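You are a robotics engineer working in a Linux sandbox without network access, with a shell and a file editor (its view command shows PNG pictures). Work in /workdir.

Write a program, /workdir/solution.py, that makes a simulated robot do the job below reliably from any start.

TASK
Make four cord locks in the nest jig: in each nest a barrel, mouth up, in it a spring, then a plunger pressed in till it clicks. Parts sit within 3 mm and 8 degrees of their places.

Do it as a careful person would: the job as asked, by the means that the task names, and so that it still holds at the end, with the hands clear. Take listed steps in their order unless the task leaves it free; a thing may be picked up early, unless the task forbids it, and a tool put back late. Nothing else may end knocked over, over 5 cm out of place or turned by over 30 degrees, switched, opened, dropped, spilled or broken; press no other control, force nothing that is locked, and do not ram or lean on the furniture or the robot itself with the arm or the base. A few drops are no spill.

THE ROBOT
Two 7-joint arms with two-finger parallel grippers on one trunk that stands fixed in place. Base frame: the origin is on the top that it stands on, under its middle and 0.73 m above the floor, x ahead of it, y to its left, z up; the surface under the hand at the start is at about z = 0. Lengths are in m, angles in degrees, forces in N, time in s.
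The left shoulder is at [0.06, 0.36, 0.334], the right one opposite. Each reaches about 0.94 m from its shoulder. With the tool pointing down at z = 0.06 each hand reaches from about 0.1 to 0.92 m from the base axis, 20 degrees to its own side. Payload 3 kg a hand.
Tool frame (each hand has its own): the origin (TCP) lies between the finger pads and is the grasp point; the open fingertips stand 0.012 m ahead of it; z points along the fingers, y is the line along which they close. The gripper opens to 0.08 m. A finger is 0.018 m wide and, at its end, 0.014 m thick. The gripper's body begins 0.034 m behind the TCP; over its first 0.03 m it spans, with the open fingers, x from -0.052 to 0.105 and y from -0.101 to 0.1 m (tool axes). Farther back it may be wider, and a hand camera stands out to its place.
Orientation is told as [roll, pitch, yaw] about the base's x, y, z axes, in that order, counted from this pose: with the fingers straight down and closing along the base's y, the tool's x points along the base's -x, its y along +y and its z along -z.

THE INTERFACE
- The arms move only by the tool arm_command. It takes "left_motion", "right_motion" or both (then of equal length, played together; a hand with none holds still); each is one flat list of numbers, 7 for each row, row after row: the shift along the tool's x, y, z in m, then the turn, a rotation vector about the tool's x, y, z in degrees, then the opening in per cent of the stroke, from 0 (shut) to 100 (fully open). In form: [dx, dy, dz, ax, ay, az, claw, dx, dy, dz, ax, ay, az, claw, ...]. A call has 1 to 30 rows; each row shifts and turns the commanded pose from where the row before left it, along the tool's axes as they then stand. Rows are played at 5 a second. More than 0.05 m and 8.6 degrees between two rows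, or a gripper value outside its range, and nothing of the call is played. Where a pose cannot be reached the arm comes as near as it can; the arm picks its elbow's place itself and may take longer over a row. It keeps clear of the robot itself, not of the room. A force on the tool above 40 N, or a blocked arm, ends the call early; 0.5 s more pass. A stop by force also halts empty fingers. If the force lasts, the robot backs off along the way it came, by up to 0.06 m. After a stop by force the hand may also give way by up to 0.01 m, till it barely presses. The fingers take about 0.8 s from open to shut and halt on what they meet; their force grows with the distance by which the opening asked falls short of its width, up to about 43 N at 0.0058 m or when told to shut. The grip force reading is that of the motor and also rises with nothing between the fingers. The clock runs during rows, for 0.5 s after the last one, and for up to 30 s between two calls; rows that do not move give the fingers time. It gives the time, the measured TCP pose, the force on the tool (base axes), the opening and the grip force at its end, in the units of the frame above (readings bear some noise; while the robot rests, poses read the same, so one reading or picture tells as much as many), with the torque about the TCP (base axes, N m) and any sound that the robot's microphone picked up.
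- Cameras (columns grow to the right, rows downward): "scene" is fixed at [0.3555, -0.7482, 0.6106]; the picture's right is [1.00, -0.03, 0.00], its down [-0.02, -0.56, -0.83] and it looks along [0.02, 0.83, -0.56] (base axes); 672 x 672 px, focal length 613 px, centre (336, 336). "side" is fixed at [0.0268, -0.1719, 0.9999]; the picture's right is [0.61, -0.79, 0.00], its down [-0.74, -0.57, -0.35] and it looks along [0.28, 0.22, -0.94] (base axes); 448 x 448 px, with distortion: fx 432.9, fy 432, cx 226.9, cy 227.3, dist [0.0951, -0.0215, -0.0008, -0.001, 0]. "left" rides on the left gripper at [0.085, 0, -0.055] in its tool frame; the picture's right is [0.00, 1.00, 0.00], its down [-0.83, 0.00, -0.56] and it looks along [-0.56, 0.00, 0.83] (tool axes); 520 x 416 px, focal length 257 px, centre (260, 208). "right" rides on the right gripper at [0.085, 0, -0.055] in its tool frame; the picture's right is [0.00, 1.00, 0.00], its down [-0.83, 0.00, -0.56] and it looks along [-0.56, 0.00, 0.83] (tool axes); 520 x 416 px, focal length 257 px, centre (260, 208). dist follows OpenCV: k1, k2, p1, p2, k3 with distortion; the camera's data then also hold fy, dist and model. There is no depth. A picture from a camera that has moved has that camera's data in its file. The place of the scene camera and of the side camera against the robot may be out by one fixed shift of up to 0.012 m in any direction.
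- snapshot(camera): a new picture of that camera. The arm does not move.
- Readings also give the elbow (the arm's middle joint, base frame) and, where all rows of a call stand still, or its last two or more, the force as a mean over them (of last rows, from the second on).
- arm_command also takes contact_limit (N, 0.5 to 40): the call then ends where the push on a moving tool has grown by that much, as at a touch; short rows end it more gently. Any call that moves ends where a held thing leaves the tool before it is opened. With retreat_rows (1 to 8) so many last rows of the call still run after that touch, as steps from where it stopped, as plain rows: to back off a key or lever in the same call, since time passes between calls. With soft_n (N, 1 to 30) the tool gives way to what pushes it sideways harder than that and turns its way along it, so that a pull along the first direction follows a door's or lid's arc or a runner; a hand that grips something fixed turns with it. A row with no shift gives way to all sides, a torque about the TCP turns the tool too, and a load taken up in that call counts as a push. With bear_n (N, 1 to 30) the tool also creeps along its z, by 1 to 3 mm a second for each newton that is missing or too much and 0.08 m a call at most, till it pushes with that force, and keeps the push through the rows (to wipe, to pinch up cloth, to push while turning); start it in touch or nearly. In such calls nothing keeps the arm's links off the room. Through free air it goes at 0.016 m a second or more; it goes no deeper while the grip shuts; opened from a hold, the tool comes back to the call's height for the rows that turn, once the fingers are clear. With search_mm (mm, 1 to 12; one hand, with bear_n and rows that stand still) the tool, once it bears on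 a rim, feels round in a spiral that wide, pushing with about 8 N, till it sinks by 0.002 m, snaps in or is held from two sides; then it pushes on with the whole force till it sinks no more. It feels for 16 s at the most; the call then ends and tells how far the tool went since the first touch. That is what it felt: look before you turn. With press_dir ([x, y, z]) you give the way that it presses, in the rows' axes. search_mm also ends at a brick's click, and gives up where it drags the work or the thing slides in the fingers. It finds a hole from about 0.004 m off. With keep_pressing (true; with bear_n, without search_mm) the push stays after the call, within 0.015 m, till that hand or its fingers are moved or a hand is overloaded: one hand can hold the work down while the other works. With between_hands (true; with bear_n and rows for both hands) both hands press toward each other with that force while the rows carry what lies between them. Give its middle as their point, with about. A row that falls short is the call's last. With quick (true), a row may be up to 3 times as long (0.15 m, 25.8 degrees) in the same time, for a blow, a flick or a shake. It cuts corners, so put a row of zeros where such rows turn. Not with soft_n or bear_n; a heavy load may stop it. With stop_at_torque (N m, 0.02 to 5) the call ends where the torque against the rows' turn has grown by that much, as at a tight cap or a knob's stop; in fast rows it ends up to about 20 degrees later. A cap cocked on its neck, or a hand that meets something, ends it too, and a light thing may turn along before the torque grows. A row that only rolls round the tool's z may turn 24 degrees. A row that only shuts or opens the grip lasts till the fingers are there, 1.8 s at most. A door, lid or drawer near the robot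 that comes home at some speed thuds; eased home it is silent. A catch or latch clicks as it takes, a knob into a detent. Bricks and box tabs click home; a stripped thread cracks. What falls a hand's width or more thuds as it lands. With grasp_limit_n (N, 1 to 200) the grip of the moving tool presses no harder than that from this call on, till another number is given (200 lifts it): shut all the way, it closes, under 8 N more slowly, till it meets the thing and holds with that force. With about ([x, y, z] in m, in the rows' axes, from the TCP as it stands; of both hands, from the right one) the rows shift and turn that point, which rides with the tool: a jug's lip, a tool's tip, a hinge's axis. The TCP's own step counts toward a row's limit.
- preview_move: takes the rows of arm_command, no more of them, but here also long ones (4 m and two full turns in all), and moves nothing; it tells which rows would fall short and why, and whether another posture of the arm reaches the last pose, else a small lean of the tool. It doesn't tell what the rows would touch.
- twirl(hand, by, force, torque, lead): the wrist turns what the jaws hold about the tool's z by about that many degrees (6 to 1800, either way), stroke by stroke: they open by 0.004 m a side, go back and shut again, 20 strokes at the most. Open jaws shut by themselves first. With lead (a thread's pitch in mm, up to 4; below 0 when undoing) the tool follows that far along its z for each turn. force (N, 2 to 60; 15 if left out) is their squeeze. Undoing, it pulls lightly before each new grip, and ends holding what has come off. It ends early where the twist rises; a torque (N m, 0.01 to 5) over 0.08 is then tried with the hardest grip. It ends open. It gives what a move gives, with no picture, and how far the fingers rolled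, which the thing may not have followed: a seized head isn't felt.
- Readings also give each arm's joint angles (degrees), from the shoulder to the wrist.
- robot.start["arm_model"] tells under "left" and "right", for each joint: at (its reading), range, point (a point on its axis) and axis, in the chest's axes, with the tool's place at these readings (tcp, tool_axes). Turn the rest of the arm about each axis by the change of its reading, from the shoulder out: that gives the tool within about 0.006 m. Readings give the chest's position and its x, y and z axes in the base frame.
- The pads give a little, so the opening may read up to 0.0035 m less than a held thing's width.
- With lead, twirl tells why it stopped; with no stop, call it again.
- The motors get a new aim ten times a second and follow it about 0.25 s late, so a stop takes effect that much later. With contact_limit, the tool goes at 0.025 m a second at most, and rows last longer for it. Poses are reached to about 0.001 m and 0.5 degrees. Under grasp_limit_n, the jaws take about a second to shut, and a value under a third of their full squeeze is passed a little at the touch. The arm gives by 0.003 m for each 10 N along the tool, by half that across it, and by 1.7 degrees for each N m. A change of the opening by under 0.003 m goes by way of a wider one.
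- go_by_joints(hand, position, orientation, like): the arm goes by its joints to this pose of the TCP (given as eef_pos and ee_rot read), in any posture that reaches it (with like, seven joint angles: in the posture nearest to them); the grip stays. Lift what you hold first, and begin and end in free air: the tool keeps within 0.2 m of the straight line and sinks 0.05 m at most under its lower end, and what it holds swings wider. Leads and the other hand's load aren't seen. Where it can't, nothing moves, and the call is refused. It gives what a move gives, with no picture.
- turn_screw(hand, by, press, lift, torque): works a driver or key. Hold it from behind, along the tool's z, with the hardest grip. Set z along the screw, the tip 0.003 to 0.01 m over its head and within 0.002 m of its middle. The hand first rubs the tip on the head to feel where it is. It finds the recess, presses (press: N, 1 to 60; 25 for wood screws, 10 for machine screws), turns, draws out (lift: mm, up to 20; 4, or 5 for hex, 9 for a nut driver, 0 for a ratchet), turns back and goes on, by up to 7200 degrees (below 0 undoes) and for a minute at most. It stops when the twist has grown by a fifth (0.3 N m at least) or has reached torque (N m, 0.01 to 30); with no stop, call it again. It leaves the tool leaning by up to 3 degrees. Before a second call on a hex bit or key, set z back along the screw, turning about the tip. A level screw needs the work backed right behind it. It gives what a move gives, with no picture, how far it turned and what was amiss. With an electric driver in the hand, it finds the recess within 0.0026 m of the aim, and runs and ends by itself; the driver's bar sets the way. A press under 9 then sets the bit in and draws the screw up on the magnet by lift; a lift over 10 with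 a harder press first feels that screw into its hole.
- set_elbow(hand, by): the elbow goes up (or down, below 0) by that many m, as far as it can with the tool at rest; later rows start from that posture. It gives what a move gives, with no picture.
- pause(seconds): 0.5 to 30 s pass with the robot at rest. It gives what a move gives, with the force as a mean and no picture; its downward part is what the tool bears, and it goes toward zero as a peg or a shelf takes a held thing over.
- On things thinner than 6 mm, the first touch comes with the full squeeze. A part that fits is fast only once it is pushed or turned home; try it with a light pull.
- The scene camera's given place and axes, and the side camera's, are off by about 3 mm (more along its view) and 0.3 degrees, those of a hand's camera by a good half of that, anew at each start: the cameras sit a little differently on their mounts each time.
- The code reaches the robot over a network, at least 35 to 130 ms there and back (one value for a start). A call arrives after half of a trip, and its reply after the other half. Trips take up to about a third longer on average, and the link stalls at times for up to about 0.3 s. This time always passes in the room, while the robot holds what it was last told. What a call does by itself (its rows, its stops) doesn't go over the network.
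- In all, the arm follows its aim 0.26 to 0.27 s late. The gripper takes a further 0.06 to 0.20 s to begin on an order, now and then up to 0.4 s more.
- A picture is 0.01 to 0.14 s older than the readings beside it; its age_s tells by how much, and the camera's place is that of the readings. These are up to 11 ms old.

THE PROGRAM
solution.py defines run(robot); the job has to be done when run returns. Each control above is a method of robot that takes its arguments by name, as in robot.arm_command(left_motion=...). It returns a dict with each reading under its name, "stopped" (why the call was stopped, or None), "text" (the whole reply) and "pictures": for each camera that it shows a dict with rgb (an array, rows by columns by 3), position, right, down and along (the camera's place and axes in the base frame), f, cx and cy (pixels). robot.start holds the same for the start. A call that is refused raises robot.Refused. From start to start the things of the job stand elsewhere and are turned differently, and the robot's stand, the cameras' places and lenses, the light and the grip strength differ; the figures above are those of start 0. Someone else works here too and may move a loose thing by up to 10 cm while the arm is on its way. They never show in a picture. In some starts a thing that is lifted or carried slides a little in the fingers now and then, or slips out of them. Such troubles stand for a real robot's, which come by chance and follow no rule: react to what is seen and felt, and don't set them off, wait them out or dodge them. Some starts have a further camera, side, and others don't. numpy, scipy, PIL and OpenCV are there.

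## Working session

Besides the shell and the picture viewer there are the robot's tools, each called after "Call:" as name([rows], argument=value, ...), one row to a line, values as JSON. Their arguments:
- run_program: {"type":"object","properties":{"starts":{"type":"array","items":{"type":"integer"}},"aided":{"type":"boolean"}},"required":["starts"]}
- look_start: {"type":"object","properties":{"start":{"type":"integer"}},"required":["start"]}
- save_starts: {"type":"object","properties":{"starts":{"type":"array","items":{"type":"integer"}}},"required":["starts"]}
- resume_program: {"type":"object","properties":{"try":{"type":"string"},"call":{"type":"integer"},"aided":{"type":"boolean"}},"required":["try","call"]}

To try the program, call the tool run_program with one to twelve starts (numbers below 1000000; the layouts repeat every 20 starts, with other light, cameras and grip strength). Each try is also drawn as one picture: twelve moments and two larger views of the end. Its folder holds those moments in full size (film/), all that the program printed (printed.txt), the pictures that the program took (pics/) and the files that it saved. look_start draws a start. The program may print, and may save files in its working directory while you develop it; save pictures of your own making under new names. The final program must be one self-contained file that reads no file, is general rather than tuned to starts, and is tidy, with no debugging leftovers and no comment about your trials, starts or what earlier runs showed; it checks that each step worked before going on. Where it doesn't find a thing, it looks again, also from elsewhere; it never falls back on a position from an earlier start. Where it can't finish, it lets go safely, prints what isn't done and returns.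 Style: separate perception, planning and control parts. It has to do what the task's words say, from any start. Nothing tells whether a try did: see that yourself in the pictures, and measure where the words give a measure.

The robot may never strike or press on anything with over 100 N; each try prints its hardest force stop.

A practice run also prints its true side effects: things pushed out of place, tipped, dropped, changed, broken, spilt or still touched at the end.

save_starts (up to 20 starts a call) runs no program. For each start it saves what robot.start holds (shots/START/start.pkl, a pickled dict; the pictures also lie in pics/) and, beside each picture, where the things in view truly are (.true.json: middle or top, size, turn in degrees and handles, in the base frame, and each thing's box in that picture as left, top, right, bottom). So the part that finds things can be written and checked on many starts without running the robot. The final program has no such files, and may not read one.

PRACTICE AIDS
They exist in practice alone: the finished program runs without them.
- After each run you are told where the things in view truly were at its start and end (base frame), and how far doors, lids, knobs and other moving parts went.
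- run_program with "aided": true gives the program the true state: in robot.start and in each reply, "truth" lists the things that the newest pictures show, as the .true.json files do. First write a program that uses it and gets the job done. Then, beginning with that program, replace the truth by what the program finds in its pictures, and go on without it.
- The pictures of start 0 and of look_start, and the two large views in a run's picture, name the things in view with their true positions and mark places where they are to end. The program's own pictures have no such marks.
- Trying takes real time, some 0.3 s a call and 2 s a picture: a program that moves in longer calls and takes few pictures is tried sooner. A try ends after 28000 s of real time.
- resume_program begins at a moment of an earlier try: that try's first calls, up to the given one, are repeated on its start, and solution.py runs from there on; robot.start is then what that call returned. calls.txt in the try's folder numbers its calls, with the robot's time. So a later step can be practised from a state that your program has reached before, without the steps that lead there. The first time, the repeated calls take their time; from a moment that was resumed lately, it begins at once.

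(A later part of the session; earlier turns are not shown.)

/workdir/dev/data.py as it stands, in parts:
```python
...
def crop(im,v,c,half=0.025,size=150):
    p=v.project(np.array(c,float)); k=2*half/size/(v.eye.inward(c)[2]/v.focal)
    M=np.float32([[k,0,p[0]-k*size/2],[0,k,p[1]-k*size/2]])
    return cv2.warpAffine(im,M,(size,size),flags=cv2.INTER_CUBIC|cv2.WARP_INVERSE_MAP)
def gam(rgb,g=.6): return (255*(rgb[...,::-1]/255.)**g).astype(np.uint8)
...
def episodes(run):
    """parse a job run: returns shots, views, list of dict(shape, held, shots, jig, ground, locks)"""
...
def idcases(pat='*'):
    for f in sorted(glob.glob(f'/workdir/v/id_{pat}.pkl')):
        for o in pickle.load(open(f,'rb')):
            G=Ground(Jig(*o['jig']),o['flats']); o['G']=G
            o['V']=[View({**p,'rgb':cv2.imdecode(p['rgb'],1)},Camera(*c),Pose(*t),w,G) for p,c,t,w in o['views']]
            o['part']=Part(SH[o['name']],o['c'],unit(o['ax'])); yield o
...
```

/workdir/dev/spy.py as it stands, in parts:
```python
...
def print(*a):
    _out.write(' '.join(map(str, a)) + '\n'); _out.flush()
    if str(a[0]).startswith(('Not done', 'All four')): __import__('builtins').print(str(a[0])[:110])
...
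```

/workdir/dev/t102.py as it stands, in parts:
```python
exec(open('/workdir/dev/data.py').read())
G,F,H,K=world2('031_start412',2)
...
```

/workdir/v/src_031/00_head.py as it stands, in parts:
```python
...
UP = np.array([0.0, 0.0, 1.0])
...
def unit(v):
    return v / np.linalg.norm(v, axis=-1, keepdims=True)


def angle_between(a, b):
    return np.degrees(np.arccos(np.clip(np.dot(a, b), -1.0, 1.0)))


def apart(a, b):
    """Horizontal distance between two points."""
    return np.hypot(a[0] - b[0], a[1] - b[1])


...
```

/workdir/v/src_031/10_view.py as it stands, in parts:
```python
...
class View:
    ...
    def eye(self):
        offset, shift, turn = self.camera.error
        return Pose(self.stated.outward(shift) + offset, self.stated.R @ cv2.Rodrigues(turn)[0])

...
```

Call:
run_program(starts=[452,450,453,448,447,456], aided=true)

```text
start 452: the program ran to its end; ended at 933 s after 568 calls; force stops 0; side effects: none; picture: runs/032_start452/film.png
truly, at the start (base frame, m): big ball barrel middle [0.207, -0.01, 0.012], turned -142.0 degrees; big ball barrel middle [0.244, 0.15, 0.016], turned 173.0 degrees; big ball barrel middle [0.428, -0.036, 0.012], turned -17.0 degrees; big ball barrel middle [0.317, 0.319, 0.012], turned -166.0 degrees; short steel spring middle [0.432, 0.002, 0.003], turned -171.0 degrees; big plunger middle [0.225, -0.095, 0.01], turned -176.0 degrees; big plunger middle [0.376, -0.045, 0.01], turned 39.0 degrees; big plunger middle [0.061, -0.211, 0.01], turned 94.0 degrees; big plunger middle [0.491, -0.24, 0.01], turned -92.0 degrees; set of cord locks leaflet middle [0.576, 0.036, 0.133], turned -86.0 degrees; short steel spring coils middle [0.432, 0.002, 0.01], slid to 0.0 (shut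 0.0, open 0.007); spring and plunger holder middle [0.33, -0.195, 0.006], turned -90.0 degrees; spacer sleeve middle [0.375, -0.34, 0.038], turned 90.0 degrees; spacer sleeve middle [0.375, -0.4, 0.038], turned 90.0 degrees; black thumb nut middle [0.27, -0.34, 0.008], turned 90.0 degrees; black thumb nut middle [0.315, -0.395, 0.008], turned 90.0 degrees
truly, at the end (base frame, m): big ball barrel middle [0.305, -0.023, 0.02], turned -73.0 degrees; big ball barrel middle [0.304, 0.068, 0.02], turned 112.0 degrees; big ball barrel middle [0.305, -0.067, 0.02], turned -32.0 degrees; big ball barrel middle [0.304, 0.023, 0.02], turned -165.0 degrees; big plunger middle [0.304, 0.023, 0.033], turned -176.0 degrees; big plunger middle [0.305, -0.023, 0.033], turned -135.0 degrees; big plunger middle [0.304, 0.068, 0.033], turned 109.0 degrees; big plunger middle [0.305, -0.067, 0.033], turned -47.0 degrees; palm press leaflet middle [0.554, -0.54, 0.133], turned -90.0 degrees; spacer sleeve middle [0.375, -0.4, 0.038], turned 90.0 degrees; spacer sleeve middle [0.375, -0.34, 0.038], turned 90.0 degrees; steel ram middle [0.38, -0.755, 0.057], turned 90.0 degrees; black thumb nut middle [0.315, -0.395, 0.008], turned 90.0 degrees; green press bridge middle [0.315, -0.68, 0.012], turned 0.0 degrees; brass nest die middle [0.255, -0.405, 0.01], turned 90.0 degrees; ram holder middle [0.38, -0.755, 0.019], turned -90.0 degrees
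truly, parts that move: short steel spring coils slides from 0 (shut) to 7 (open) mm: 0 at the start, 0 to 0.5 on the way, 0.3 at the end
All four cord locks are made.

start 450: the program ran to its end; ended at 1591 s after 968 calls; force stops 0; side effects: none; picture: runs/032_start450/film.png
truly, at the start (base frame, m): big ball barrel middle [0.174, -0.122, 0.012], turned -146.0 degrees; big ball barrel middle [0.387, 0.063, 0.012], turned 40.0 degrees; short steel spring middle [0.433, -0.165, 0.003], turned 148.0 degrees; big ball barrel middle [0.352, 0.319, 0.012], turned 67.0 degrees; big ball barrel middle [0.38, 0.271, 0.012], turned -163.0 degrees; short steel spring middle [0.278, -0.268, 0.003], turned 20.0 degrees; big plunger middle [0.233, 0.004, 0.01], turned -64.0 degrees; big plunger middle [0.389, -0.29, 0.01], turned -45.0 degrees; big plunger middle [0.235, -0.063, 0.01], turned -170.0 degrees; big plunger middle [0.356, -0.115, 0.01], turned 168.0 degrees; set of cord locks leaflet middle [0.568, 0.111, 0.133], turned -75.0 degrees; spacer sleeve middle [0.375, -0.34, 0.038], turned 90.0 degrees; spacer sleeve middle [0.375, -0.4, 0.038], turned 90.0 degrees; short steel spring coils middle [0.433, -0.165, 0.01], slid to 0.0 (shut 0.0, open 0.007); palm press leaflet middle [0.554, -0.54, 0.133], turned -90.0 degrees; red barrel tray middle [0.315, 0.195, 0.006], turned -90.0 degrees
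truly, at the end (base frame, m): big ball barrel middle [0.305, -0.068, 0.02], turned -115.0 degrees; big ball barrel middle [0.305, 0.022, 0.02], turned -179.0 degrees; big ball barrel middle [0.305, 0.067, 0.02], turned -38.0 degrees; big ball barrel middle [0.305, -0.023, 0.02], turned 76.0 degrees; big plunger middle [0.305, -0.023, 0.033], turned -106.0 degrees; big plunger middle [0.305, 0.022, 0.033], turned 105.0 degrees; big plunger middle [0.305, 0.067, 0.033], turned 150.0 degrees; big plunger middle [0.305, -0.068, 0.033], turned 153.0 degrees; palm press leaflet middle [0.554, -0.54, 0.133], turned -90.0 degrees; spacer sleeve middle [0.375, -0.4, 0.038], turned 90.0 degrees; spacer sleeve middle [0.375, -0.34, 0.038], turned 90.0 degrees; steel ram middle [0.38, -0.755, 0.057], turned 90.0 degrees; black thumb nut middle [0.315, -0.395, 0.008], turned 90.0 degrees; funnel and spout holder middle [0.335, 0.69, 0.009], turned -90.0 degrees; green press bridge middle [0.315, -0.68, 0.012], turned 0.0 degrees; brass nest die middle [0.255, -0.405, 0.01], turned 90.0 degrees
truly, parts that move: short steel spring coils slides from 0 (shut) to 7 (open) mm: 0 at the start, 0 to 0.5 on the way, 0.3 at the end
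All four cord locks are made.

start 453: the program ran to its end; ended at 1137 s after 701 calls; force stops 0; side effects: none; picture: runs/032_start453/film.png
truly, at the start (base frame, m): big ball barrel middle [0.234, 0.299, 0.012], turned -120.0 degrees; short steel spring middle [0.054, -0.122, 0.003], turned 125.0 degrees; big ball barrel middle [0.217, 0.115, 0.012], turned -93.0 degrees; short steel spring middle [0.375, -0.032, 0.003], turned 120.0 degrees; big ball barrel middle [0.177, 0.267, 0.012], turned -22.0 degrees; big ball barrel middle [0.217, -0.003, 0.012], turned 167.0 degrees; big plunger middle [0.327, -0.327, 0.01], turned 32.0 degrees; big plunger middle [0.172, 0.027, 0.01], turned 121.0 degrees; big plunger middle [0.387, -0.28, 0.01], turned -161.0 degrees; big plunger middle [0.391, 0.076, 0.01], turned 3.0 degrees; set of cord locks leaflet middle [0.579, 0.062, 0.133], turned -88.0 degrees; short steel spring coils middle [0.437, -0.07, 0.01], slid to 0.0 (shut 0.0, open 0.007); short steel spring coils middle [0.375, -0.032, 0.01], slid to 0.0 (shut 0.0, open 0.007); red barrel tray middle [0.315, 0.195, 0.006], turned -90.0 degrees; spring and plunger holder middle [0.33, -0.195, 0.006], turned -90.0 degrees; spacer sleeve middle [0.375, -0.34, 0.038], turned 90.0 degrees
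truly, at the end (base frame, m): big ball barrel middle [0.306, 0.068, 0.02], turned -91.0 degrees; big ball barrel middle [0.304, -0.022, 0.02], turned -133.0 degrees; big ball barrel middle [0.305, 0.022, 0.02], turned 65.0 degrees; big ball barrel middle [0.305, -0.067, 0.02], turned -179.0 degrees; big plunger middle [0.304, -0.022, 0.033], turned 2.0 degrees; big plunger middle [0.306, 0.068, 0.033], turned 120.0 degrees; big plunger middle [0.305, -0.067, 0.033], turned 169.0 degrees; big plunger middle [0.305, 0.022, 0.033], turned 150.0 degrees; palm press leaflet middle [0.554, -0.54, 0.133], turned -90.0 degrees; spacer sleeve middle [0.375, -0.4, 0.038], turned 90.0 degrees; spacer sleeve middle [0.375, -0.34, 0.038], turned 90.0 degrees; steel ram middle [0.38, -0.755, 0.057], turned 90.0 degrees; black thumb nut middle [0.315, -0.395, 0.008], turned 90.0 degrees; green press bridge middle [0.315, -0.68, 0.012], turned 0.0 degrees; brass nest die middle [0.255, -0.405, 0.01], turned 90.0 degrees; ram holder middle [0.38, -0.755, 0.019], turned -90.0 degrees
truly, parts that move: short steel spring coils slides from 0 (shut) to 7 (open) mm: 0 at the start, 0 to 1.5 on the way, 0.3 at the end
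All four cord locks are made.

start 448: the program ran to its end; ended at 1086 s after 665 calls; force stops 0; side effects: none; picture: runs/032_start448/film.png
truly, at the start (base frame, m): big ball barrel middle [0.49, 0.279, 0.012], turned -34.0 degrees; short steel spring middle [0.146, -0.155, 0.003], turned -54.0 degrees; big ball barrel middle [0.35, -0.109, 0.012], turned 124.0 degrees; big ball barrel middle [0.112, 0.229, 0.012], turned 28.0 degrees; short steel spring middle [0.372, -0.059, 0.003], turned 96.0 degrees; big ball barrel middle [0.178, 0.073, 0.012], turned 66.0 degrees; short steel spring middle [0.211, -0.101, 0.003], turned 97.0 degrees; big plunger middle [0.241, -0.003, 0.01], turned -117.0 degrees; big plunger middle [0.192, 0.014, 0.01], turned 69.0 degrees; big plunger middle [0.183, -0.037, 0.01], turned -41.0 degrees; big plunger middle [0.158, -0.084, 0.01], turned 26.0 degrees; set of cord locks leaflet middle [0.591, -0.011, 0.133], turned -88.0 degrees; short steel spring coils middle [0.372, -0.059, 0.01], slid to 0.0 (shut 0.0, open 0.007); short steel spring coils middle [0.382, -0.004, 0.01], slid to 0.0 (shut 0.0, open 0.007); red barrel tray middle [0.315, 0.195, 0.006], turned -90.0 degrees; spring and plunger holder middle [0.33, -0.195, 0.006], turned -90.0 degrees
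truly, at the end (base frame, m): big ball barrel middle [0.305, -0.023, 0.02], turned -100.0 degrees; big ball barrel middle [0.305, -0.068, 0.02], turned 140.0 degrees; big ball barrel middle [0.304, 0.067, 0.02], turned 118.0 degrees; big ball barrel middle [0.306, 0.022, 0.02], turned 50.0 degrees; big plunger middle [0.305, -0.068, 0.033], turned 116.0 degrees; big plunger middle [0.306, 0.022, 0.033], turned 113.0 degrees; big plunger middle [0.305, -0.023, 0.033], turned -11.0 degrees; big plunger middle [0.304, 0.067, 0.033], turned 165.0 degrees; palm press leaflet middle [0.554, -0.54, 0.133], turned -90.0 degrees; spacer sleeve middle [0.375, -0.4, 0.038], turned 90.0 degrees; spacer sleeve middle [0.375, -0.34, 0.038], turned 90.0 degrees; steel ram middle [0.38, -0.755, 0.057], turned 90.0 degrees; black thumb nut middle [0.315, -0.395, 0.008], turned 90.0 degrees; funnel and spout holder middle [0.335, 0.69, 0.009], turned -90.0 degrees; green press bridge middle [0.315, -0.68, 0.012], turned 0.0 degrees; brass nest die middle [0.255, -0.405, 0.01], turned 90.0 degrees
truly, parts that move: short steel spring coils slides from 0 (shut) to 7 (open) mm: 0 at the start, 0 to 1.7 on the way, 0.3 at the end
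All four cord locks are made.

start 447: the program ran to its end; ended at 835 s after 529 calls; force stops 0; side effects: none; picture: runs/032_start447/film.png
truly, at the start (base frame, m): big ball barrel middle [0.23, 0.035, 0.012], turned -110.0 degrees; short steel spring middle [0.198, -0.133, 0.003], turned 161.0 degrees; big ball barrel middle [0.409, -0.01, 0.012], turned 86.0 degrees; big ball barrel middle [0.384, 0.284, 0.012], turned 24.0 degrees; short steel spring middle [0.276, -0.262, 0.003], turned 173.0 degrees; big ball barrel middle [0.213, -0.034, 0.012], turned 130.0 degrees; short steel spring middle [0.376, -0.27, 0.003], turned 81.0 degrees; big plunger middle [0.374, -0.083, 0.01], turned 27.0 degrees; big plunger middle [0.404, 0.038, 0.01], turned -78.0 degrees; big plunger middle [0.131, -0.255, 0.01], turned -143.0 degrees; big plunger middle [0.483, -0.233, 0.01], turned 74.0 degrees; set of cord locks leaflet middle [0.585, 0.025, 0.133], turned -101.0 degrees; palm press leaflet middle [0.554, -0.54, 0.133], turned -90.0 degrees; spacer sleeve middle [0.375, -0.34, 0.038], turned 90.0 degrees; spacer sleeve middle [0.375, -0.4, 0.038], turned 90.0 degrees; short steel spring coils middle [0.376, -0.27, 0.01], slid to 0.0 (shut 0.0, open 0.007)
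truly, at the end (base frame, m): big ball barrel middle [0.305, 0.067, 0.02], turned -33.0 degrees; big ball barrel middle [0.305, -0.068, 0.02], turned 110.0 degrees; big ball barrel middle [0.304, 0.022, 0.02], turned -123.0 degrees; short steel spring middle [0.305, -0.068, 0.014], turned 154.0 degrees; big ball barrel middle [0.305, -0.022, 0.02], turned 102.0 degrees; short steel spring middle [0.305, -0.022, 0.014], turned 88.0 degrees; big plunger middle [0.305, 0.067, 0.033], turned 87.0 degrees; big plunger middle [0.305, -0.068, 0.033], turned -122.0 degrees; big plunger middle [0.305, -0.022, 0.033], turned -157.0 degrees; big plunger middle [0.304, 0.022, 0.033], turned 103.0 degrees; palm press leaflet middle [0.554, -0.54, 0.133], turned -90.0 degrees; spacer sleeve middle [0.375, -0.4, 0.038], turned 90.0 degrees; spacer sleeve middle [0.375, -0.34, 0.038], turned 90.0 degrees; steel ram middle [0.38, -0.755, 0.057], turned 90.0 degrees; black thumb nut middle [0.315, -0.395, 0.008], turned 90.0 degrees; funnel and spout holder middle [0.335, 0.69, 0.009], turned -90.0 degrees
truly, parts that move: short steel spring coils slides from 0 (shut) to 7 (open) mm: 0 at the start, 0 to 0.5 on the way, 0.3 at the end
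All four cord locks are made.

start 456: the program ran to its end; ended at 1362 s after 757 calls; force stops 0; side effects: none; picture: runs/032_start456/film.png
truly, at the start (base frame, m): big ball barrel middle [0.383, -0.074, 0.012], turned -133.0 degrees; short steel spring middle [0.191, -0.02, 0.003], turned -18.0 degrees; big ball barrel middle [0.182, -0.207, 0.012], turned -172.0 degrees; short steel spring middle [0.483, -0.336, 0.003], turned -176.0 degrees; big ball barrel middle [0.347, 0.084, 0.016], turned 149.0 degrees; short steel spring middle [0.47, -0.398, 0.003], turned -52.0 degrees; big ball barrel middle [0.249, -0.179, 0.012], turned -48.0 degrees; big plunger middle [0.391, -0.201, 0.01], turned -11.0 degrees; big plunger middle [0.262, -0.058, 0.01], turned -107.0 degrees; big plunger middle [0.395, -0.12, 0.01], turned -69.0 degrees; big plunger middle [0.201, -0.067, 0.01], turned 97.0 degrees; set of cord locks leaflet middle [0.544, -0.1, 0.133], turned -90.0 degrees; short steel spring coils middle [0.382, -0.031, 0.01], slid to 0.0 (shut 0.0, open 0.007); palm press leaflet middle [0.554, -0.64, 0.133], turned -90.0 degrees; spacer sleeve middle [0.375, -0.44, 0.038], turned 90.0 degrees; spacer sleeve middle [0.375, -0.5, 0.038], turned 90.0 degrees
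truly, at the end (base frame, m): big ball barrel middle [0.305, -0.168, 0.02], turned -119.0 degrees; big ball barrel middle [0.305, -0.077, 0.02], turned -127.0 degrees; big ball barrel middle [0.305, -0.033, 0.02], turned 163.0 degrees; big ball barrel middle [0.305, -0.122, 0.02], turned -2.0 degrees; big plunger middle [0.305, -0.077, 0.033], turned 49.0 degrees; big plunger middle [0.305, -0.168, 0.033], turned -152.0 degrees; big plunger middle [0.305, -0.122, 0.033], turned -7.0 degrees; big plunger middle [0.305, -0.033, 0.033], turned -163.0 degrees; spacer sleeve middle [0.375, -0.5, 0.038], turned 90.0 degrees; palm press leaflet middle [0.554, -0.64, 0.133], turned -90.0 degrees; spacer sleeve middle [0.375, -0.44, 0.038], turned 90.0 degrees; yellow inlet funnel middle [0.335, 0.66, 0.031], turned 90.0 degrees; black thumb nut middle [0.315, -0.495, 0.008], turned 90.0 degrees; funnel and spout holder middle [0.335, 0.59, 0.009], turned -90.0 degrees; black thumb nut middle [0.27, -0.44, 0.008], turned 90.0 degrees; white drum cover middle [0.22, 0.605, 0.012], turned -90.0 degrees
truly, parts that move: short steel spring coils slides from 0 (shut) to 7 (open) mm: 0 at the start, 0 to 0.5 on the way, 0.3 at the end
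All four cord locks are made.
```

```bash
cd /workdir && cp v/solution_022.py solution.py; for r in runs/032_*; do echo "== $r"; grep -E "^(LAID|NOT LAID|Mess|ARRANGED|Setback|plan|identify [34])" $r/out.txt | awk '/ARRANGED/{a=1} {if(!a && $1!~/LAID|NOT|Mess/) next; print}' | cut -c1-150 | grep -v "'lean', 0, 0.0, 'put'.*\], [0-3], " ; done
```

```text
== runs/032_start447
LAID variant G 7
LAID plunger 0 [ 0.311 -0.219  0.006]
LAID spring 0 [0.3046 0.0216 0.008 ]
LAID barrel 0 [ 0.368 -0.197  0.012]
ARRANGED at call 118
plan ('right', 'lean', 0, 0.0, 'put', [0.0, 0.0, -90.0], [0.192, 0.072, 0.0], None, 3.1)
plan ('right', 'lean', -24, 0.003, 'put', [0.0, -24.0, -120.0], [0.304, -0.068, 0.011], 0, 5.4)
plan ('left', 'lean', -15, 0.0, 'put', [0.0, -15.0, 135.0], [0.304, 0.022, 0.011], 2, 4.2)
plan ('right', 'lean', 54, -0.0055, 'put', [-0.0, 54.0, 45.0], [0.304, -0.023, 0.024], 1, 6.2)
identify 4 plunger [0.3093, -0.2151, 0.0164] [-0.247, 0.549, 0.798] tilt 37 q 1.63
plan ('left', 'lean', 15, 0.0, 'put', [0.0, -22.0, -135.0], [0.46, 0.368, 0.0], None, 4.0)
== runs/032_start448
LAID variant N 8
LAID plunger 85 [0.166 0.158 0.   ]
NOT LAID plunger 165
NOT LAID plunger 150
Mess setback the fingers did not close on the plunger
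LAID plunger 75 [0.315 0.195 0.004]
LAID spring 0 [ 0.3101 -0.0674  0.008 ]
ARRANGED at call 247
identify 4 spring [0.3092, -0.0674, 0.017] [0.0, 0.0, 1.0] tilt 0 q 0.70
plan ('right', 'lean', 0, 0.0, 'put', [0.0, 0.0, 15.0], [0.41, 0.072, 0.0], None, 2.9)
plan ('left', 'lean', 15, 0.0, 'put', [0.0, 15.0, 45.0], [0.304, 0.022, 0.008], 2, 3.2)
plan ('right', 'lean', -24, 0.003, 'put', [0.0, -24.0, -150.0], [0.304, 0.067, 0.008], 3, 6.6)
plan ('left', 'lean', 15, 0.0, 'put', [0.0, 15.0, -30.0], [0.304, -0.023, 0.011], 1, 3.9)
identify 4 plunger [0.1631, 0.1547, 0.0088] [0.707, -0.707, 0.0] tilt 90 q 1.63
plan ('left', 'lean', 49, -0.003, 'put', [0.0, -32.0, -165.0], [0.44, 0.348, 0.0], None, 4.5)
plan ('left', 'lean', 15, 0.0, 'put', [0.0, 15.0, 45.0], [0.304, -0.023, 0.024], 1, 1.6)
plan ('left', 'lean', -33, 0.0055, 'put', [0.0, -33.0, -135.0], [0.304, 0.022, 0.024], 2, 4.3)
identify 4 plunger [0.3112, 0.1939, 0.0122] [0.326, -0.877, 0.353] tilt 69 q 1.28
plan ('left', 'lean', -24, 0.0, 'put', [0.0, 45.0, 30.0], [0.312, 0.356, 0.0], None, 3.2)
plan ('left', 'lean', -24, 0.003, 'put', [0.0, -24.0, -150.0], [0.304, 0.067, 0.024], 3, 3.1)
== runs/032_start450
LAID variant M 10
LAID plunger 75 [ 0.3057 -0.0233  0.008 ]
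LAID plunger 75 [ 0.332 -0.196  0.012]
LAID barrel 85 [0.196 0.03  0.   ]
LAID barrel 165 [0.15  0.214 0.   ]
ARRANGED at call 153
identify 4 plunger [0.308, -0.0269, 0.0161] [-0.703, 0.619, 0.35] tilt 70 q 1.28
plan ('right', 'lean', 0, 0.0, 'put', [0.0, 0.0, -15.0], [0.192, 0.072, 0.0], None, 3.4)
plan ('left', 'lean', 15, 0.0, 'put', [0.0, 15.0, 105.0], [0.306, -0.023, 0.008], 1, 4.3)
identify 3 barrel [0.1495, 0.2081, 0.0115] [-0.0, -0.0, -1.0] tilt 180 q 1.67
plan ('right', 'lean', -33, 0.0, 'put', [0.0, 51.0, 45.0], [0.166, -0.13, 0.0], None, 12.8)
identify 4 barrel [0.1664, -0.1292, 0.0127] [0.707, 0.707, 0.0] tilt 90 q 1.68
plan ('right', 'lean', -33, -0.003, 'put', [-0.0, 52.0, 45.0], [0.166, -0.13, 0.0], None, 4.4)
identify 4 barrel [0.1668, -0.1306, 0.0115] [-0.0, -0.0, -1.0] tilt 180 q 1.72
plan ('right', 'lean', -33, 0.0, 'put', [0.0, 51.0, 45.0], [0.166, -0.13, 0.0], None, 11.0)
identify 4 barrel [0.1681, -0.1333, 0.0127] [0.707, 0.707, 0.0] tilt 90 q 1.69
plan ('right', 'lean', -33, -0.003, 'put', [-0.0, 52.0, 45.0], [0.166, -0.13, 0.0], None, 4.4)
identify 4 barrel [0.1662, -0.1301, 0.0115] [-0.0, -0.0, -1.0] tilt 180 q 1.70
plan ('right', 'lean', -33, 0.0, 'put', [0.0, 51.0, 45.0], [0.166, -0.13, 0.0], None, 11.0)
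identify 4 barrel [0.1697, -0.133, 0.0127] [0.707, 0.707, 0.0] tilt 90 q 1.68
plan ('right', 'lean', 49, 0.0, 'put', [0.0, -32.0, -120.0], [0.166, -0.13, 0.0], None, 4.5)
identify 4 barrel [0.1668, -0.129, 0.0115] [-0.0, -0.0, -1.0] tilt 180 q 1.70
plan ('right', 'lean', -33, 0.0, 'put', [0.0, 51.0, 45.0], [0.166, -0.13, 0.0], None, 11.0)
identify 4 barrel [0.1681, -0.1333, 0.0127] [0.707, 0.707, 0.0] tilt 90 q 1.69
plan ('right', 'lean', -33, -0.003, 'put', [-0.0, 52.0, 45.0], [0.166, -0.13, 0.0], None, 4.4)
identify 4 barrel [0.1681, -0.1306, 0.0115] [-0.0, -0.0, -1.0] tilt 180 q 1.74
plan ('right', 'lean', -33, 0.0, 'put', [0.0, 51.0, 45.0], [0.166, -0.13, 0.0], None, 10.9)
identify 4 barrel [0.1692, -0.1324, 0.0127] [0.707, 0.707, 0.0] tilt 90 q 1.70
plan ('right', 'lean', 49, 0.0, 'put', [0.0, -32.0, -120.0], [0.166, -0.13, 0.0], None, 4.5)
identify 4 barrel [0.1686, -0.1289, 0.0115] [-0.0, -0.0, -1.0] tilt 180 q 1.72
plan ('right', 'lean', -33, 0.0, 'put', [0.0, 51.0, 45.0], [0.166, -0.13, 0.0], None, 10.9)
identify 4 barrel [0.1648, -0.128, 0.0127] [0.707, 0.707, 0.0] tilt 90 q 1.68
plan ('right', 'lean', -33, -0.003, 'put', [-0.0, 52.0, 45.0], [0.166, -0.13, 0.0], None, 4.3)
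Setback: the barrel slipped out of the fingers.
plan ('right', 'lean', 15, 0.0, 'put', [0.0, 15.0, 90.0], [0.306, 0.022, 0.008], 2, 3.2)
plan ('left', 'lean', -15, 0.0, 'put', [0.0, -15.0, -150.0], [0.306, 0.067, 0.008], 3, 3.3)
plan ('right', 'lean', -24, 0.003, 'put', [0.0, -24.0, -135.0], [0.306, -0.023, 0.011], 1, 5.2)
plan ('left', 'lean', -24, 0.003, 'put', [0.0, -24.0, 135.0], [0.306, 0.067, 0.011], 3, 5.8)
identify 4 plunger [0.1937, 0.0704, 0.0084] [0.898, -0.201, 0.391] tilt 67 q 1.68
plan ('right', 'lean', -15, 0.0, 'put', [-0.0, 52.0, 45.0], [0.144, -0.178, 0.0], None, 2.8)
plan ('left', 'lean', -15, 0.0, 'put', [0.0, -15.0, -135.0], [0.306, -0.023, 0.024], 1, 3.0)
plan ('right', 'lean', 15, 0.0, 'put', [0.0, 15.0, -105.0], [0.306, 0.022, 0.024], 2, 2.4)
identify 4 plunger [0.3276, -0.1941, 0.0188] [0.5, 0.761, 0.414] tilt 66 q 1.49
plan ('right', 'lean', -24, 0.0, 'put', [0.0, 42.0, 45.0], [0.144, -0.178, 0.0], None, 3.3)
plan ('left', 'lean', -15, 0.0, 'put', [0.0, -15.0, 120.0], [0.306, 0.067, 0.024], 3, 3.1)
Setback: the plunger has slid in the fingers.
== runs/032_start452
LAID variant M 12
LAID plunger 75 [ 0.3044 -0.0226  0.008 ]
LAID plunger 75 [ 0.33  -0.197  0.012]
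LAID barrel 85 [0.382 0.234 0.   ]
LAID barrel 165 [0.194 0.048 0.   ]
ARRANGED at call 147
identify 4 plunger [0.3035, -0.0237, 0.0164] [0.563, 0.8, 0.207] tilt 78 q 1.25
plan ('left', 'lean', 0, 0.0, 'put', [0.0, 0.0, 120.0], [0.426, 0.378, 0.0], None, 3.0)
plan ('left', 'lean', 15, 0.0, 'put', [-0.0, 15.0, 30.0], [0.304, 0.022, 0.008], 2, 4.0)
plan ('left', 'lean', 10, 0.0, 'put', [0.0, 10.0, 30.0], [0.304, 0.067, 0.008], 3, 5.4)
plan ('left', 'lean', -15, 0.0, 'put', [0.0, -15.0, -135.0], [0.304, -0.068, 0.011], 0, 4.7)
identify 4 plunger [0.4265, 0.38, 0.0079] [-0.777, 0.546, 0.314] tilt 72 q 1.69
plan ('left', 'lean', -24, 0.0, 'put', [0.0, 48.0, 60.0], [0.426, 0.38, 0.0], None, 2.0)
identify 4 plunger [0.329, -0.1973, 0.0183] [0.452, 0.806, 0.383] tilt 68 q 1.46
plan ('right', 'lean', -24, 0.0, 'put', [0.0, 44.0, 45.0], [0.158, -0.144, 0.0], None, 3.1)
identify 4 plunger [0.0611, -0.2114, 0.0095] [0.0, 0.0, 1.0] tilt 0 q 1.29
plan ('right', 'lean', 54, -0.0055, 'put', [0.0, 54.0, 60.0], [0.304, 0.067, 0.024], 3, 6.0)
== runs/032_start453
LAID variant N 13
LAID plunger 85 [0.14  0.174 0.   ]
NOT LAID plunger 165
NOT LAID plunger 150
LAID plunger 75 [0.315 0.194 0.004]
LAID spring 0 [ 0.3105 -0.0681  0.008 ]
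ARRANGED at call 118
plan ('left', 'lean', 0, 0.0, 'put', [0.0, 0.0, -90.0], [0.494, 0.38, 0.0], None, 2.9)
plan ('left', 'lean', -15, 0.0, 'put', [0.0, -15.0, -135.0], [0.304, -0.023, 0.008], 1, 3.4)
plan ('left', 'lean', 44, -0.003, 'put', [-0.0, 44.0, 30.0], [0.304, 0.022, 0.008], 2, 6.4)
plan ('left', 'lean', 38, -0.003, 'put', [0.0, 38.0, 30.0], [0.305, 0.067, 0.008], 3, 5.3)
identify 4 spring [0.0531, -0.1221, 0.007] [0.0, 0.0, 1.0] tilt 0 q 0.78
plan ('left', 'lean', -33, 0.0055, 'put', [0.0, -33.0, 150.0], [0.304, -0.068, 0.011], 0, 6.6)
Setback: the spring did not go in.
plan ('left', 'lean', -15, 0.0, 'put', [0.0, -15.0, -135.0], [0.304, -0.068, 0.011], 0, 4.1)
plan ('left', 'lean', -24, 0.003, 'put', [0.0, -24.0, 180.0], [0.304, 0.022, 0.011], 2, 4.1)
plan ('right', 'lean', 15, 0.0, 'put', [0.0, 15.0, 90.0], [0.304, -0.068, 0.024], 0, 2.2)
plan ('right', 'lean', 15, 0.0, 'put', [0.0, 15.0, 120.0], [0.304, -0.023, 0.024], 1, 3.8)
identify 3 plunger [0.1438, 0.1745, 0.0086] [0.498, -0.864, 0.068] tilt 86 q 1.66
plan ('left', 'lean', -33, 0.0, 'put', [0.0, 53.0, 30.0], [0.29, 0.354, 0.0], None, 3.2)
plan ('left', 'lean', -24, 0.003, 'put', [0.0, -24.0, -135.0], [0.304, 0.022, 0.024], 2, 3.4)
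identify 4 plunger [0.3163, 0.1911, 0.0135] [-0.0, -0.0, -1.0] tilt 180 q 1.12
plan ('left', 'lean', 44, -0.0055, 'put', [0.0, -33.0, -105.0], [0.316, 0.354, 0.0], None, 9.1)
Setback: the plunger is no longer where it was.
identify 4 plunger [0.3143, 0.1945, 0.0121] [0.472, -0.811, 0.344] tilt 70 q 1.39
plan ('left', 'lean', -24, 0.0, 'put', [0.0, 46.0, 30.0], [0.314, 0.354, 0.0], None, 3.0)
plan ('left', 'lean', 15, 0.0, 'put', [0.0, 15.0, -60.0], [0.305, 0.067, 0.024], 3, 3.0)
== runs/032_start456
LAID variant P 16
LAID spring 35 [ 0.3086 -0.1229  0.008 ]
LAID plunger 85 [ 0.3044 -0.0329  0.008 ]
ARRANGED at call 118
identify 4 spring [0.3089, -0.1223, 0.0174] [0.808, 0.199, 0.554] tilt 56 q 0.64
plan ('left', 'lean', 0, 0.0, 'put', [0.0, 0.0, 105.0], [0.526, 0.272, 0.0], None, 3.5)
identify 4 plunger [0.3068, -0.0342, 0.0161] [-0.906, 0.371, 0.202] tilt 78 q 1.19
plan ('left', 'lean', 0, 0.0, 'put', [0.0, 0.0, 120.0], [0.448, 0.364, 0.0], None, 2.7)
plan ('left', 'lean', -15, 0.0, 'put', [0.0, -15.0, -60.0], [0.305, -0.078, 0.008], 2, 4.6)
plan ('left', 'lean', 44, -0.003, 'put', [-0.0, 44.0, -60.0], [0.305, -0.078, 0.011], 2, 10.6)
Setback: there is no clear way.
plan ('left', 'lean', 44, -0.003, 'put', [-0.0, 44.0, -60.0], [0.305, -0.078, 0.011], 2, 11.3)
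Setback: the hand touched something on its way.
plan ('right', 'lean', 15, 0.0, 'put', [-0.0, 15.0, 30.0], [0.305, -0.078, 0.011], 2, 5.3)
identify 4 spring [0.5244, 0.2718, 0.005] [-0.22, 0.975, -0.0] tilt 90 q 0.57
plan ('left', 'lean', 49, -0.007, 'put', [0.0, -32.0, -90.0], [0.53, 0.276, 0.0], None, 6.0)
plan ('right', 'lean', 15, 0.0, 'put', [0.0, 15.0, 45.0], [0.305, -0.123, 0.024], 1, 2.2)
identify 4 plunger [0.4456, 0.3655, 0.0079] [-0.05, -0.948, 0.313] tilt 72 q 1.35
plan ('left', 'lean', -24, 0.0, 'put', [-0.0, 48.0, 15.0], [0.344, 0.256, 0.0], None, 2.6)
Setback: the plunger slipped out of the fingers.
identify 4 plunger [0.4143, 0.1912, 0.0095] [-0.0, -0.0, -1.0] tilt 180 q 1.67
plan ('left', 'lean', 49, -0.0055, 'put', [0.0, -28.0, -135.0], [0.382, 0.23, 0.0], None, 4.7)
identify 4 plunger [0.3864, 0.2355, 0.0077] [-0.702, -0.653, 0.284] tilt 74 q 1.47
plan ('left', 'lean', 44, -0.003, 'put', [0.0, -30.0, -135.0], [0.386, 0.236, 0.0], None, 2.6)
```

```bash
cd /workdir && cat dev/t100.py; grep -n "identify\|ARRANGED\|LAID\|^plan\|Setback" runs/032_start450/out.txt | sed -n 1,75p | cut -c1-140; grep -n -B5 "identify 4 barrel" runs/032_start450/out.txt | grep shot | awk '{print $5}' | tr '\n' ' '
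```

```text
# crops round the nests in a run's close pictures
import sys, glob, json, numpy as np, cv2, os
run=sys.argv[1]; c=np.array([float(x) for x in sys.argv[2].split(',')]+[0.03]); lo,hi=int(sys.argv[3]),int(sys.argv[4])
tiles=[]
for f in sorted(glob.glob(f'runs/{run}/pics/*.json')):
    n=int(os.path.basename(f)[:3])
    if not lo<=n<=hi: continue
    j=json.load(open(f))
    if 'position' not in j: continue
    d=c-np.array(j['position']); z=d@j['along']
    if z<=0 or z>0.22: continue
    u=j['cx']+j['f']*(d@j['right'])/z; v=j['cy']+j['f']*(d@j['down'])/z
    if not(90<u<430 and 60<v<380): continue
    im=cv2.imread(f[:-5]+'.png'); im=cv2.resize(im,None,fx=.5,fy=.5,interpolation=cv2.INTER_AREA)
    cv2.putText(im,os.path.basename(f)[:-5],(3,12),0,.4,(0,255,255)); tiles.append(im)
print(len(tiles))
cols=6
while len(tiles)%cols: tiles.append(tiles[0]*0)
cv2.imwrite('v/a.png',np.vstack([np.hstack(tiles[i:i+cols]) for i in range(0,len(tiles),cols)]))
115:LAID variant M 10
120:identify 2 plunger [0.2341, 0.0033, 0.0095] [0.0, 0.0, 1.0] tilt 0 q 1.82
140:LAID plunger 75 [ 0.3057 -0.0233  0.008 ]
147:identify 2 plunger [0.2358, -0.0633, 0.0095] [0.0, 0.0, 1.0] tilt 0 q 1.64
168:LAID plunger 75 [ 0.332 -0.196  0.012]
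173:identify 2 barrel [0.3877, 0.0617, 0.0115] [0.0, 0.0, 1.0] tilt 0 q 2.29
193:LAID barrel 85 [0.196 0.03  0.   ]
199:identify 2 barrel [0.2007, 0.029, 0.0128] [0.503, 0.863, 0.056] tilt 87 q 1.66
206:identify 4 barrel [0.2007, 0.0288, 0.0128] [0.467, 0.884, 0.025] tilt 89 q 1.70
230:LAID barrel 165 [0.15  0.214 0.   ]
231:ARRANGED at call 153
345:identify 2 plunger [0.308, -0.027, 0.0159] [-0.708, 0.632, 0.315] tilt 72 q 1.40
350:identify 4 plunger [0.308, -0.0269, 0.0161] [-0.703, 0.619, 0.35] tilt 70 q 1.28
351:plan ('right', 'lean', 0, 0.0, 'put', [0.0, 0.0, -15.0], [0.192, 0.072, 0.0], None, 3.4)
375:identify 2 barrel [0.1744, -0.1234, 0.0115] [0.0, 0.0, 1.0] tilt 0 q 2.57
376:plan ('left', 'lean', 0, 0.0, 'put', [0.0, 0.0, 105.0], [0.306, -0.068, 0.008], 0, 3.2)
409:identify 2 barrel [0.3806, 0.2705, 0.0115] [0.0, 0.0, 1.0] tilt 0 q 2.13
410:plan ('left', 'lean', 15, 0.0, 'put', [0.0, 15.0, 105.0], [0.306, -0.023, 0.008], 1, 4.3)
445:identify 2 barrel [0.1495, 0.2082, 0.0115] [-0.0, -0.0, -1.0] tilt 180 q 1.70
449:identify 3 barrel [0.1495, 0.2081, 0.0115] [-0.0, -0.0, -1.0] tilt 180 q 1.67
450:plan ('right', 'lean', -33, 0.0, 'put', [0.0, 51.0, 45.0], [0.166, -0.13, 0.0], None, 12.8)
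475:identify 2 barrel [0.1664, -0.1299, 0.0135] [0.077, -0.673, 0.736] tilt 43 q 1.75
480:identify 4 barrel [0.1664, -0.1292, 0.0127] [0.707, 0.707, 0.0] tilt 90 q 1.68
481:plan ('right', 'lean', -33, -0.003, 'put', [-0.0, 52.0, 45.0], [0.166, -0.13, 0.0], None, 4.4)
509:identify 2 barrel [0.1667, -0.1308, 0.0115] [-0.0, -0.0, -1.0] tilt 180 q 1.82
514:identify 4 barrel [0.1668, -0.1306, 0.0115] [-0.0, -0.0, -1.0] tilt 180 q 1.72
515:plan ('right', 'lean', -33, 0.0, 'put', [0.0, 51.0, 45.0], [0.166, -0.13, 0.0], None, 11.0)
540:identify 2 barrel [0.1683, -0.1341, 0.0135] [0.053, -0.677, 0.734] tilt 43 q 1.72
545:identify 4 barrel [0.1681, -0.1333, 0.0127] [0.707, 0.707, 0.0] tilt 90 q 1.69
546:plan ('right', 'lean', -33, -0.003, 'put', [-0.0, 52.0, 45.0], [0.166, -0.13, 0.0], None, 4.4)
573:identify 2 barrel [0.166, -0.1303, 0.0115] [-0.0, -0.0, -1.0] tilt 180 q 1.83
578:identify 4 barrel [0.1662, -0.1301, 0.0115] [-0.0, -0.0, -1.0] tilt 180 q 1.70
579:plan ('right', 'lean', -33, 0.0, 'put', [0.0, 51.0, 45.0], [0.166, -0.13, 0.0], None, 11.0)
601:identify 2 barrel [0.1698, -0.1337, 0.0136] [0.11, -0.656, 0.746] tilt 42 q 1.79
606:identify 4 barrel [0.1697, -0.133, 0.0127] [0.707, 0.707, 0.0] tilt 90 q 1.68
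607:plan ('right', 'lean', 49, 0.0, 'put', [0.0, -32.0, -120.0], [0.166, -0.13, 0.0], None, 4.5)
638:identify 2 barrel [0.1667, -0.1292, 0.0115] [-0.0, -0.0, -1.0] tilt 180 q 1.81
643:identify 4 barrel [0.1668, -0.129, 0.0115] [-0.0, -0.0, -1.0] tilt 180 q 1.70
644:plan ('right', 'lean', -33, 0.0, 'put', [0.0, 51.0, 45.0], [0.166, -0.13, 0.0], None, 11.0)
668:identify 2 barrel [0.1683, -0.1336, 0.0137] [0.235, -0.543, 0.806] tilt 36 q 1.79
673:identify 4 barrel [0.1681, -0.1333, 0.0127] [0.707, 0.707, 0.0] tilt 90 q 1.69
674:plan ('right', 'lean', -33, -0.003, 'put', [-0.0, 52.0, 45.0], [0.166, -0.13, 0.0], None, 4.4)
697:identify 2 barrel [0.1681, -0.1307, 0.0115] [-0.0, -0.0, -1.0] tilt 180 q 1.82
702:identify 4 barrel [0.1681, -0.1306, 0.0115] [-0.0, -0.0, -1.0] tilt 180 q 1.74
703:plan ('right', 'lean', -33, 0.0, 'put', [0.0, 51.0, 45.0], [0.166, -0.13, 0.0], None, 10.9)
726:identify 2 barrel [0.1695, -0.1329, 0.0137] [0.235, -0.543, 0.806] tilt 36 q 1.79
731:identify 4 barrel [0.1692, -0.1324, 0.0127] [0.707, 0.707, 0.0] tilt 90 q 1.70
732:plan ('right', 'lean', 49, 0.0, 'put', [0.0, -32.0, -120.0], [0.166, -0.13, 0.0], None, 4.5)
755:identify 2 barrel [0.1686, -0.1292, 0.0115] [-0.0, -0.0, -1.0] tilt 180 q 1.85
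760:identify 4 barrel [0.1686, -0.1289, 0.0115] [-0.0, -0.0, -1.0] tilt 180 q 1.72
761:plan ('right', 'lean', -33, 0.0, 'put', [0.0, 51.0, 45.0], [0.166, -0.13, 0.0], None, 10.9)
784:identify 2 barrel [0.1652, -0.1289, 0.0134] [0.138, -0.764, 0.63] tilt 51 q 1.53
789:identify 4 barrel [0.1648, -0.128, 0.0127] [0.707, 0.707, 0.0] tilt 90 q 1.68
790:plan ('right', 'lean', -33, -0.003, 'put', [-0.0, 52.0, 45.0], [0.166, -0.13, 0.0], None, 4.3)
806:Setback: the barrel slipped out of the fingers.
919:identify 2 barrel [0.2232, -0.1076, 0.0115] [0.0, 0.0, 1.0] tilt 0 q 2.49
920:plan ('right', 'lean', 15, 0.0, 'put', [0.0, 15.0, 90.0], [0.306, 0.022, 0.008], 2, 3.2)
952:identify 2 barrel [0.3527, 0.3179, 0.0115] [0.0, 0.0, 1.0] tilt 0 q 2.56
953:plan ('left', 'lean', -15, 0.0, 'put', [0.0, -15.0, -150.0], [0.306, 0.067, 0.008], 3, 3.3)
995:identify 2 spring [0.3976, 0.109, 0.007] [0.0, 0.0, 1.0] tilt 0 q 0.87
996:plan ('left', 'lean', 0, 0.0, 'put', [0.0, 0.0, -45.0], [0.306, -0.068, 0.011], 0, 2.4)
1027:identify 2 spring [0.279, -0.2683, 0.007] [0.0, 0.0, 1.0] tilt 0 q 0.78
1028:plan ('right', 'lean', -24, 0.003, 'put', [0.0, -24.0, -135.0], [0.306, -0.023, 0.011], 1, 5.2)
1068:identify 2 spring [0.4337, -0.1661, 0.007] [0.0, 0.0, 1.0] tilt 0 q 0.75
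1069:plan ('right', 'lean', 0, 0.0, 'put', [0.0, 0.0, 60.0], [0.306, 0.022, 0.011], 2, 2.3)
1103:identify 2 spring [0.0821, -0.1784, 0.007] [0.0, 0.0, 1.0] tilt 0 q 0.72
1104:plan ('left', 'lean', -24, 0.003, 'put', [0.0, -24.0, 135.0], [0.306, 0.067, 0.011], 3, 5.8)
1146:identify 2 plunger [0.3561, -0.1158, 0.0095] [0.0, 0.0, 1.0] tilt 0 q 1.62
1147:plan ('left', 'lean', 0, 0.0, 'put', [0.0, 0.0, -45.0], [0.306, -0.068, 0.024], 0, 2.1)
1181:identify 2 plunger [0.1935, 0.0705, 0.0084] [0.898, -0.201, 0.391] tilt 67 q 1.77
1186:identify 4 plunger [0.1937, 0.0704, 0.0084] [0.898, -0.201, 0.391] tilt 67 q 1.68
1187:plan ('right', 'lean', -15, 0.0, 'put', [-0.0, 52.0, 45.0], [0.144, -0.178, 0.0], None, 2.8)
1211:identify 2 plunger [0.1452, -0.1771, 0.0095] [0.0, 0.0, 1.0] tilt 0 q 1.76
1212:plan ('left', 'lean', -15, 0.0, 'put', [0.0, -15.0, -135.0], [0.306, -0.023, 0.024], 1, 3.0)
1255:identify 2 plunger [0.3894, -0.2909, 0.0095] [0.0, 0.0, 1.0] tilt 0 q 1.80
37 38 89 90 94 95 99 100 104 105 109 110 114 115 119 120 124 125 129 130 134 135 139 140 
```

```bash
cd /workdir && cat > dev/t103.py <<'EOF'
exec(open('/workdir/dev/data.py').read())
run='032_start450'
S,V,eps=episodes(run)
rows=[]
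for ks,c in (((87,88,89,90),[0.1664, -0.1292, 0.0127]),((92,93,94,95),[0.1668, -0.1306, 0.0115]),((97,98,99,100),[0.1681, -0.1333, 0.0127]),((35,36,37,38),[0.2007, 0.0288, 0.0128])):
    c=np.array(c); row=[]
    for k in ks:
        v=V[k]; im=gam(crop(v.picture['rgb'],v,c,.02,250),.5).copy(); d=v.eye.p-c
        cv2.putText(im,'%d b%.0f s%.0f'%(k,np.degrees(np.arctan2(d[1],d[0])),angle_between(unit(d),UP)),(3,14),0,.5,(0,255,255)); row.append(im)
    print([t for t in S[ks[-1]]['truth'] if 'barrel' in t['name'] and apart(t['centre'],c)<.01])
    rows.append(np.hstack(row))
cv2.imwrite('v/a.png',np.vstack(rows))
EOF
python dev/t103.py
```

```text
[{'name': 'big ball barrel', 'centre': [0.166, -0.128, 0.012], 'size': [0.026, 0.025, 0.023], 'yaw': 136.0, 'tilt': 90, 'foot_top_z': [-0.004, 0.029]}]
[]
[{'name': 'big ball barrel', 'centre': [0.168, -0.132, 0.012], 'size': [0.026, 0.025, 0.023], 'yaw': 136.0, 'tilt': 90, 'foot_top_z': [-0.004, 0.029]}]
[{'name': 'big ball barrel', 'centre': [0.2, 0.029, 0.012], 'size': [0.026, 0.025, 0.023], 'yaw': -30.0, 'tilt': 90, 'foot_top_z': [-0.004, 0.029]}]
```

View /workdir/v/a.png

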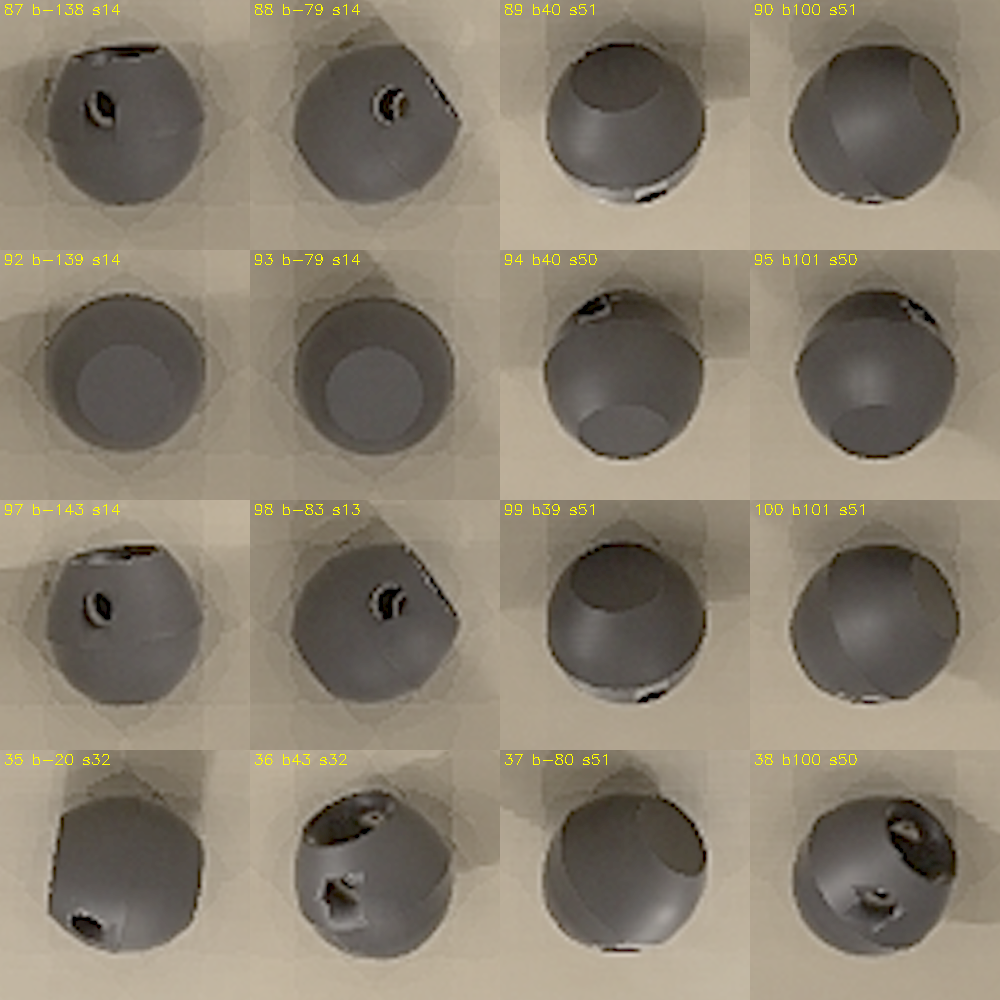

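```bash
cd /workdir; ls v/id_*; grep -l "idcases" dev/*.py; grep -l "id_" dev/*.py; cat > dev/t104.py <<'EOF'
exec(open('/workdir/dev/data.py').read())
import collections
C=collections.Counter()
for o in idcases():
    C[(o['name'],int(round(o['part'].tilt/30)*30))]+=1
print(C, o.keys())
EOF
python dev/t104.py; grep -c "identify [34] barrel" runs/*/out.txt | grep -v ":0"
```

```text
v/id_013_start117.pkl
v/id_015_start102.pkl
v/id_015_start104.pkl
v/id_015_start109.pkl
v/id_015_start117.pkl
v/id_015_start128.pkl
v/id_015_start132.pkl
v/id_015_start133.pkl
v/id_016_start116.pkl
v/id_016_start125.pkl
v/id_016_start127.pkl
v/id_016_start131.pkl
v/id_016_start134.pkl
v/id_016_start137.pkl
v/id_016_start138.pkl
v/id_016_start143.pkl
v/id_017_start104.pkl
v/id_017_start109.pkl
v/id_017_start115.pkl
v/id_017_start119.pkl
v/id_017_start121.pkl
v/id_017_start150.pkl
v/id_018_start115.pkl
v/id_018_start119.pkl
v/id_018_start121.pkl
v/id_018_start123.pkl
v/id_018_start126.pkl
v/id_018_start132.pkl
v/id_018_start133.pkl
v/id_018_start150.pkl
dev/data.py
dev/t73.py
dev/t74.py
dev/t75.py
dev/t76.py
dev/t84.py
dev/t85.py
dev/data.py
dev/mkid.py
Counter({('barrel', 0): 122, ('spring', 0): 105, ('plunger', 0): 92, ('barrel', 180): 26, ('barrel', 90): 25, ('barrel', 60): 20, ('spring', 90): 16, ('plunger', 60): 9, ('plunger', 30): 3, ('plunger', 180): 2, ('thumb nut', 0): 2, ('plunger', 90): 1, ('plunger', 120): 1}) dict_keys(['run', 'k', 'name', 'c', 'ax', 'q', 'true', 'tname', 'locks', 'jig', 'flats', 'views', 'G', 'V', 'part'])
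runs/017_start104/out.txt:6
runs/017_start109/out.txt:13
runs/017_start115/out.txt:17
runs/017_start119/out.txt:11
runs/017_start121/out.txt:5
runs/017_start150/out.txt:7
runs/018_start115/out.txt:1
runs/018_start119/out.txt:2
runs/018_start123/out.txt:2
runs/018_start126/out.txt:3
runs/018_start132/out.txt:6
runs/018_start133/out.txt:2
runs/018_start150/out.txt:3
runs/019_start127/out.txt:2
runs/019_start128/out.txt:1
runs/019_start131/out.txt:3
runs/019_start133/out.txt:3
runs/019_start150/out.txt:2
runs/020_start204/out.txt:1
runs/031_start408/out.txt:2
runs/031_start412/out.txt:1
runs/031_start413/out.txt:2
runs/031_start430/out.txt:8
runs/032_start450/out.txt:13
runs/032_start452/out.txt:1
```

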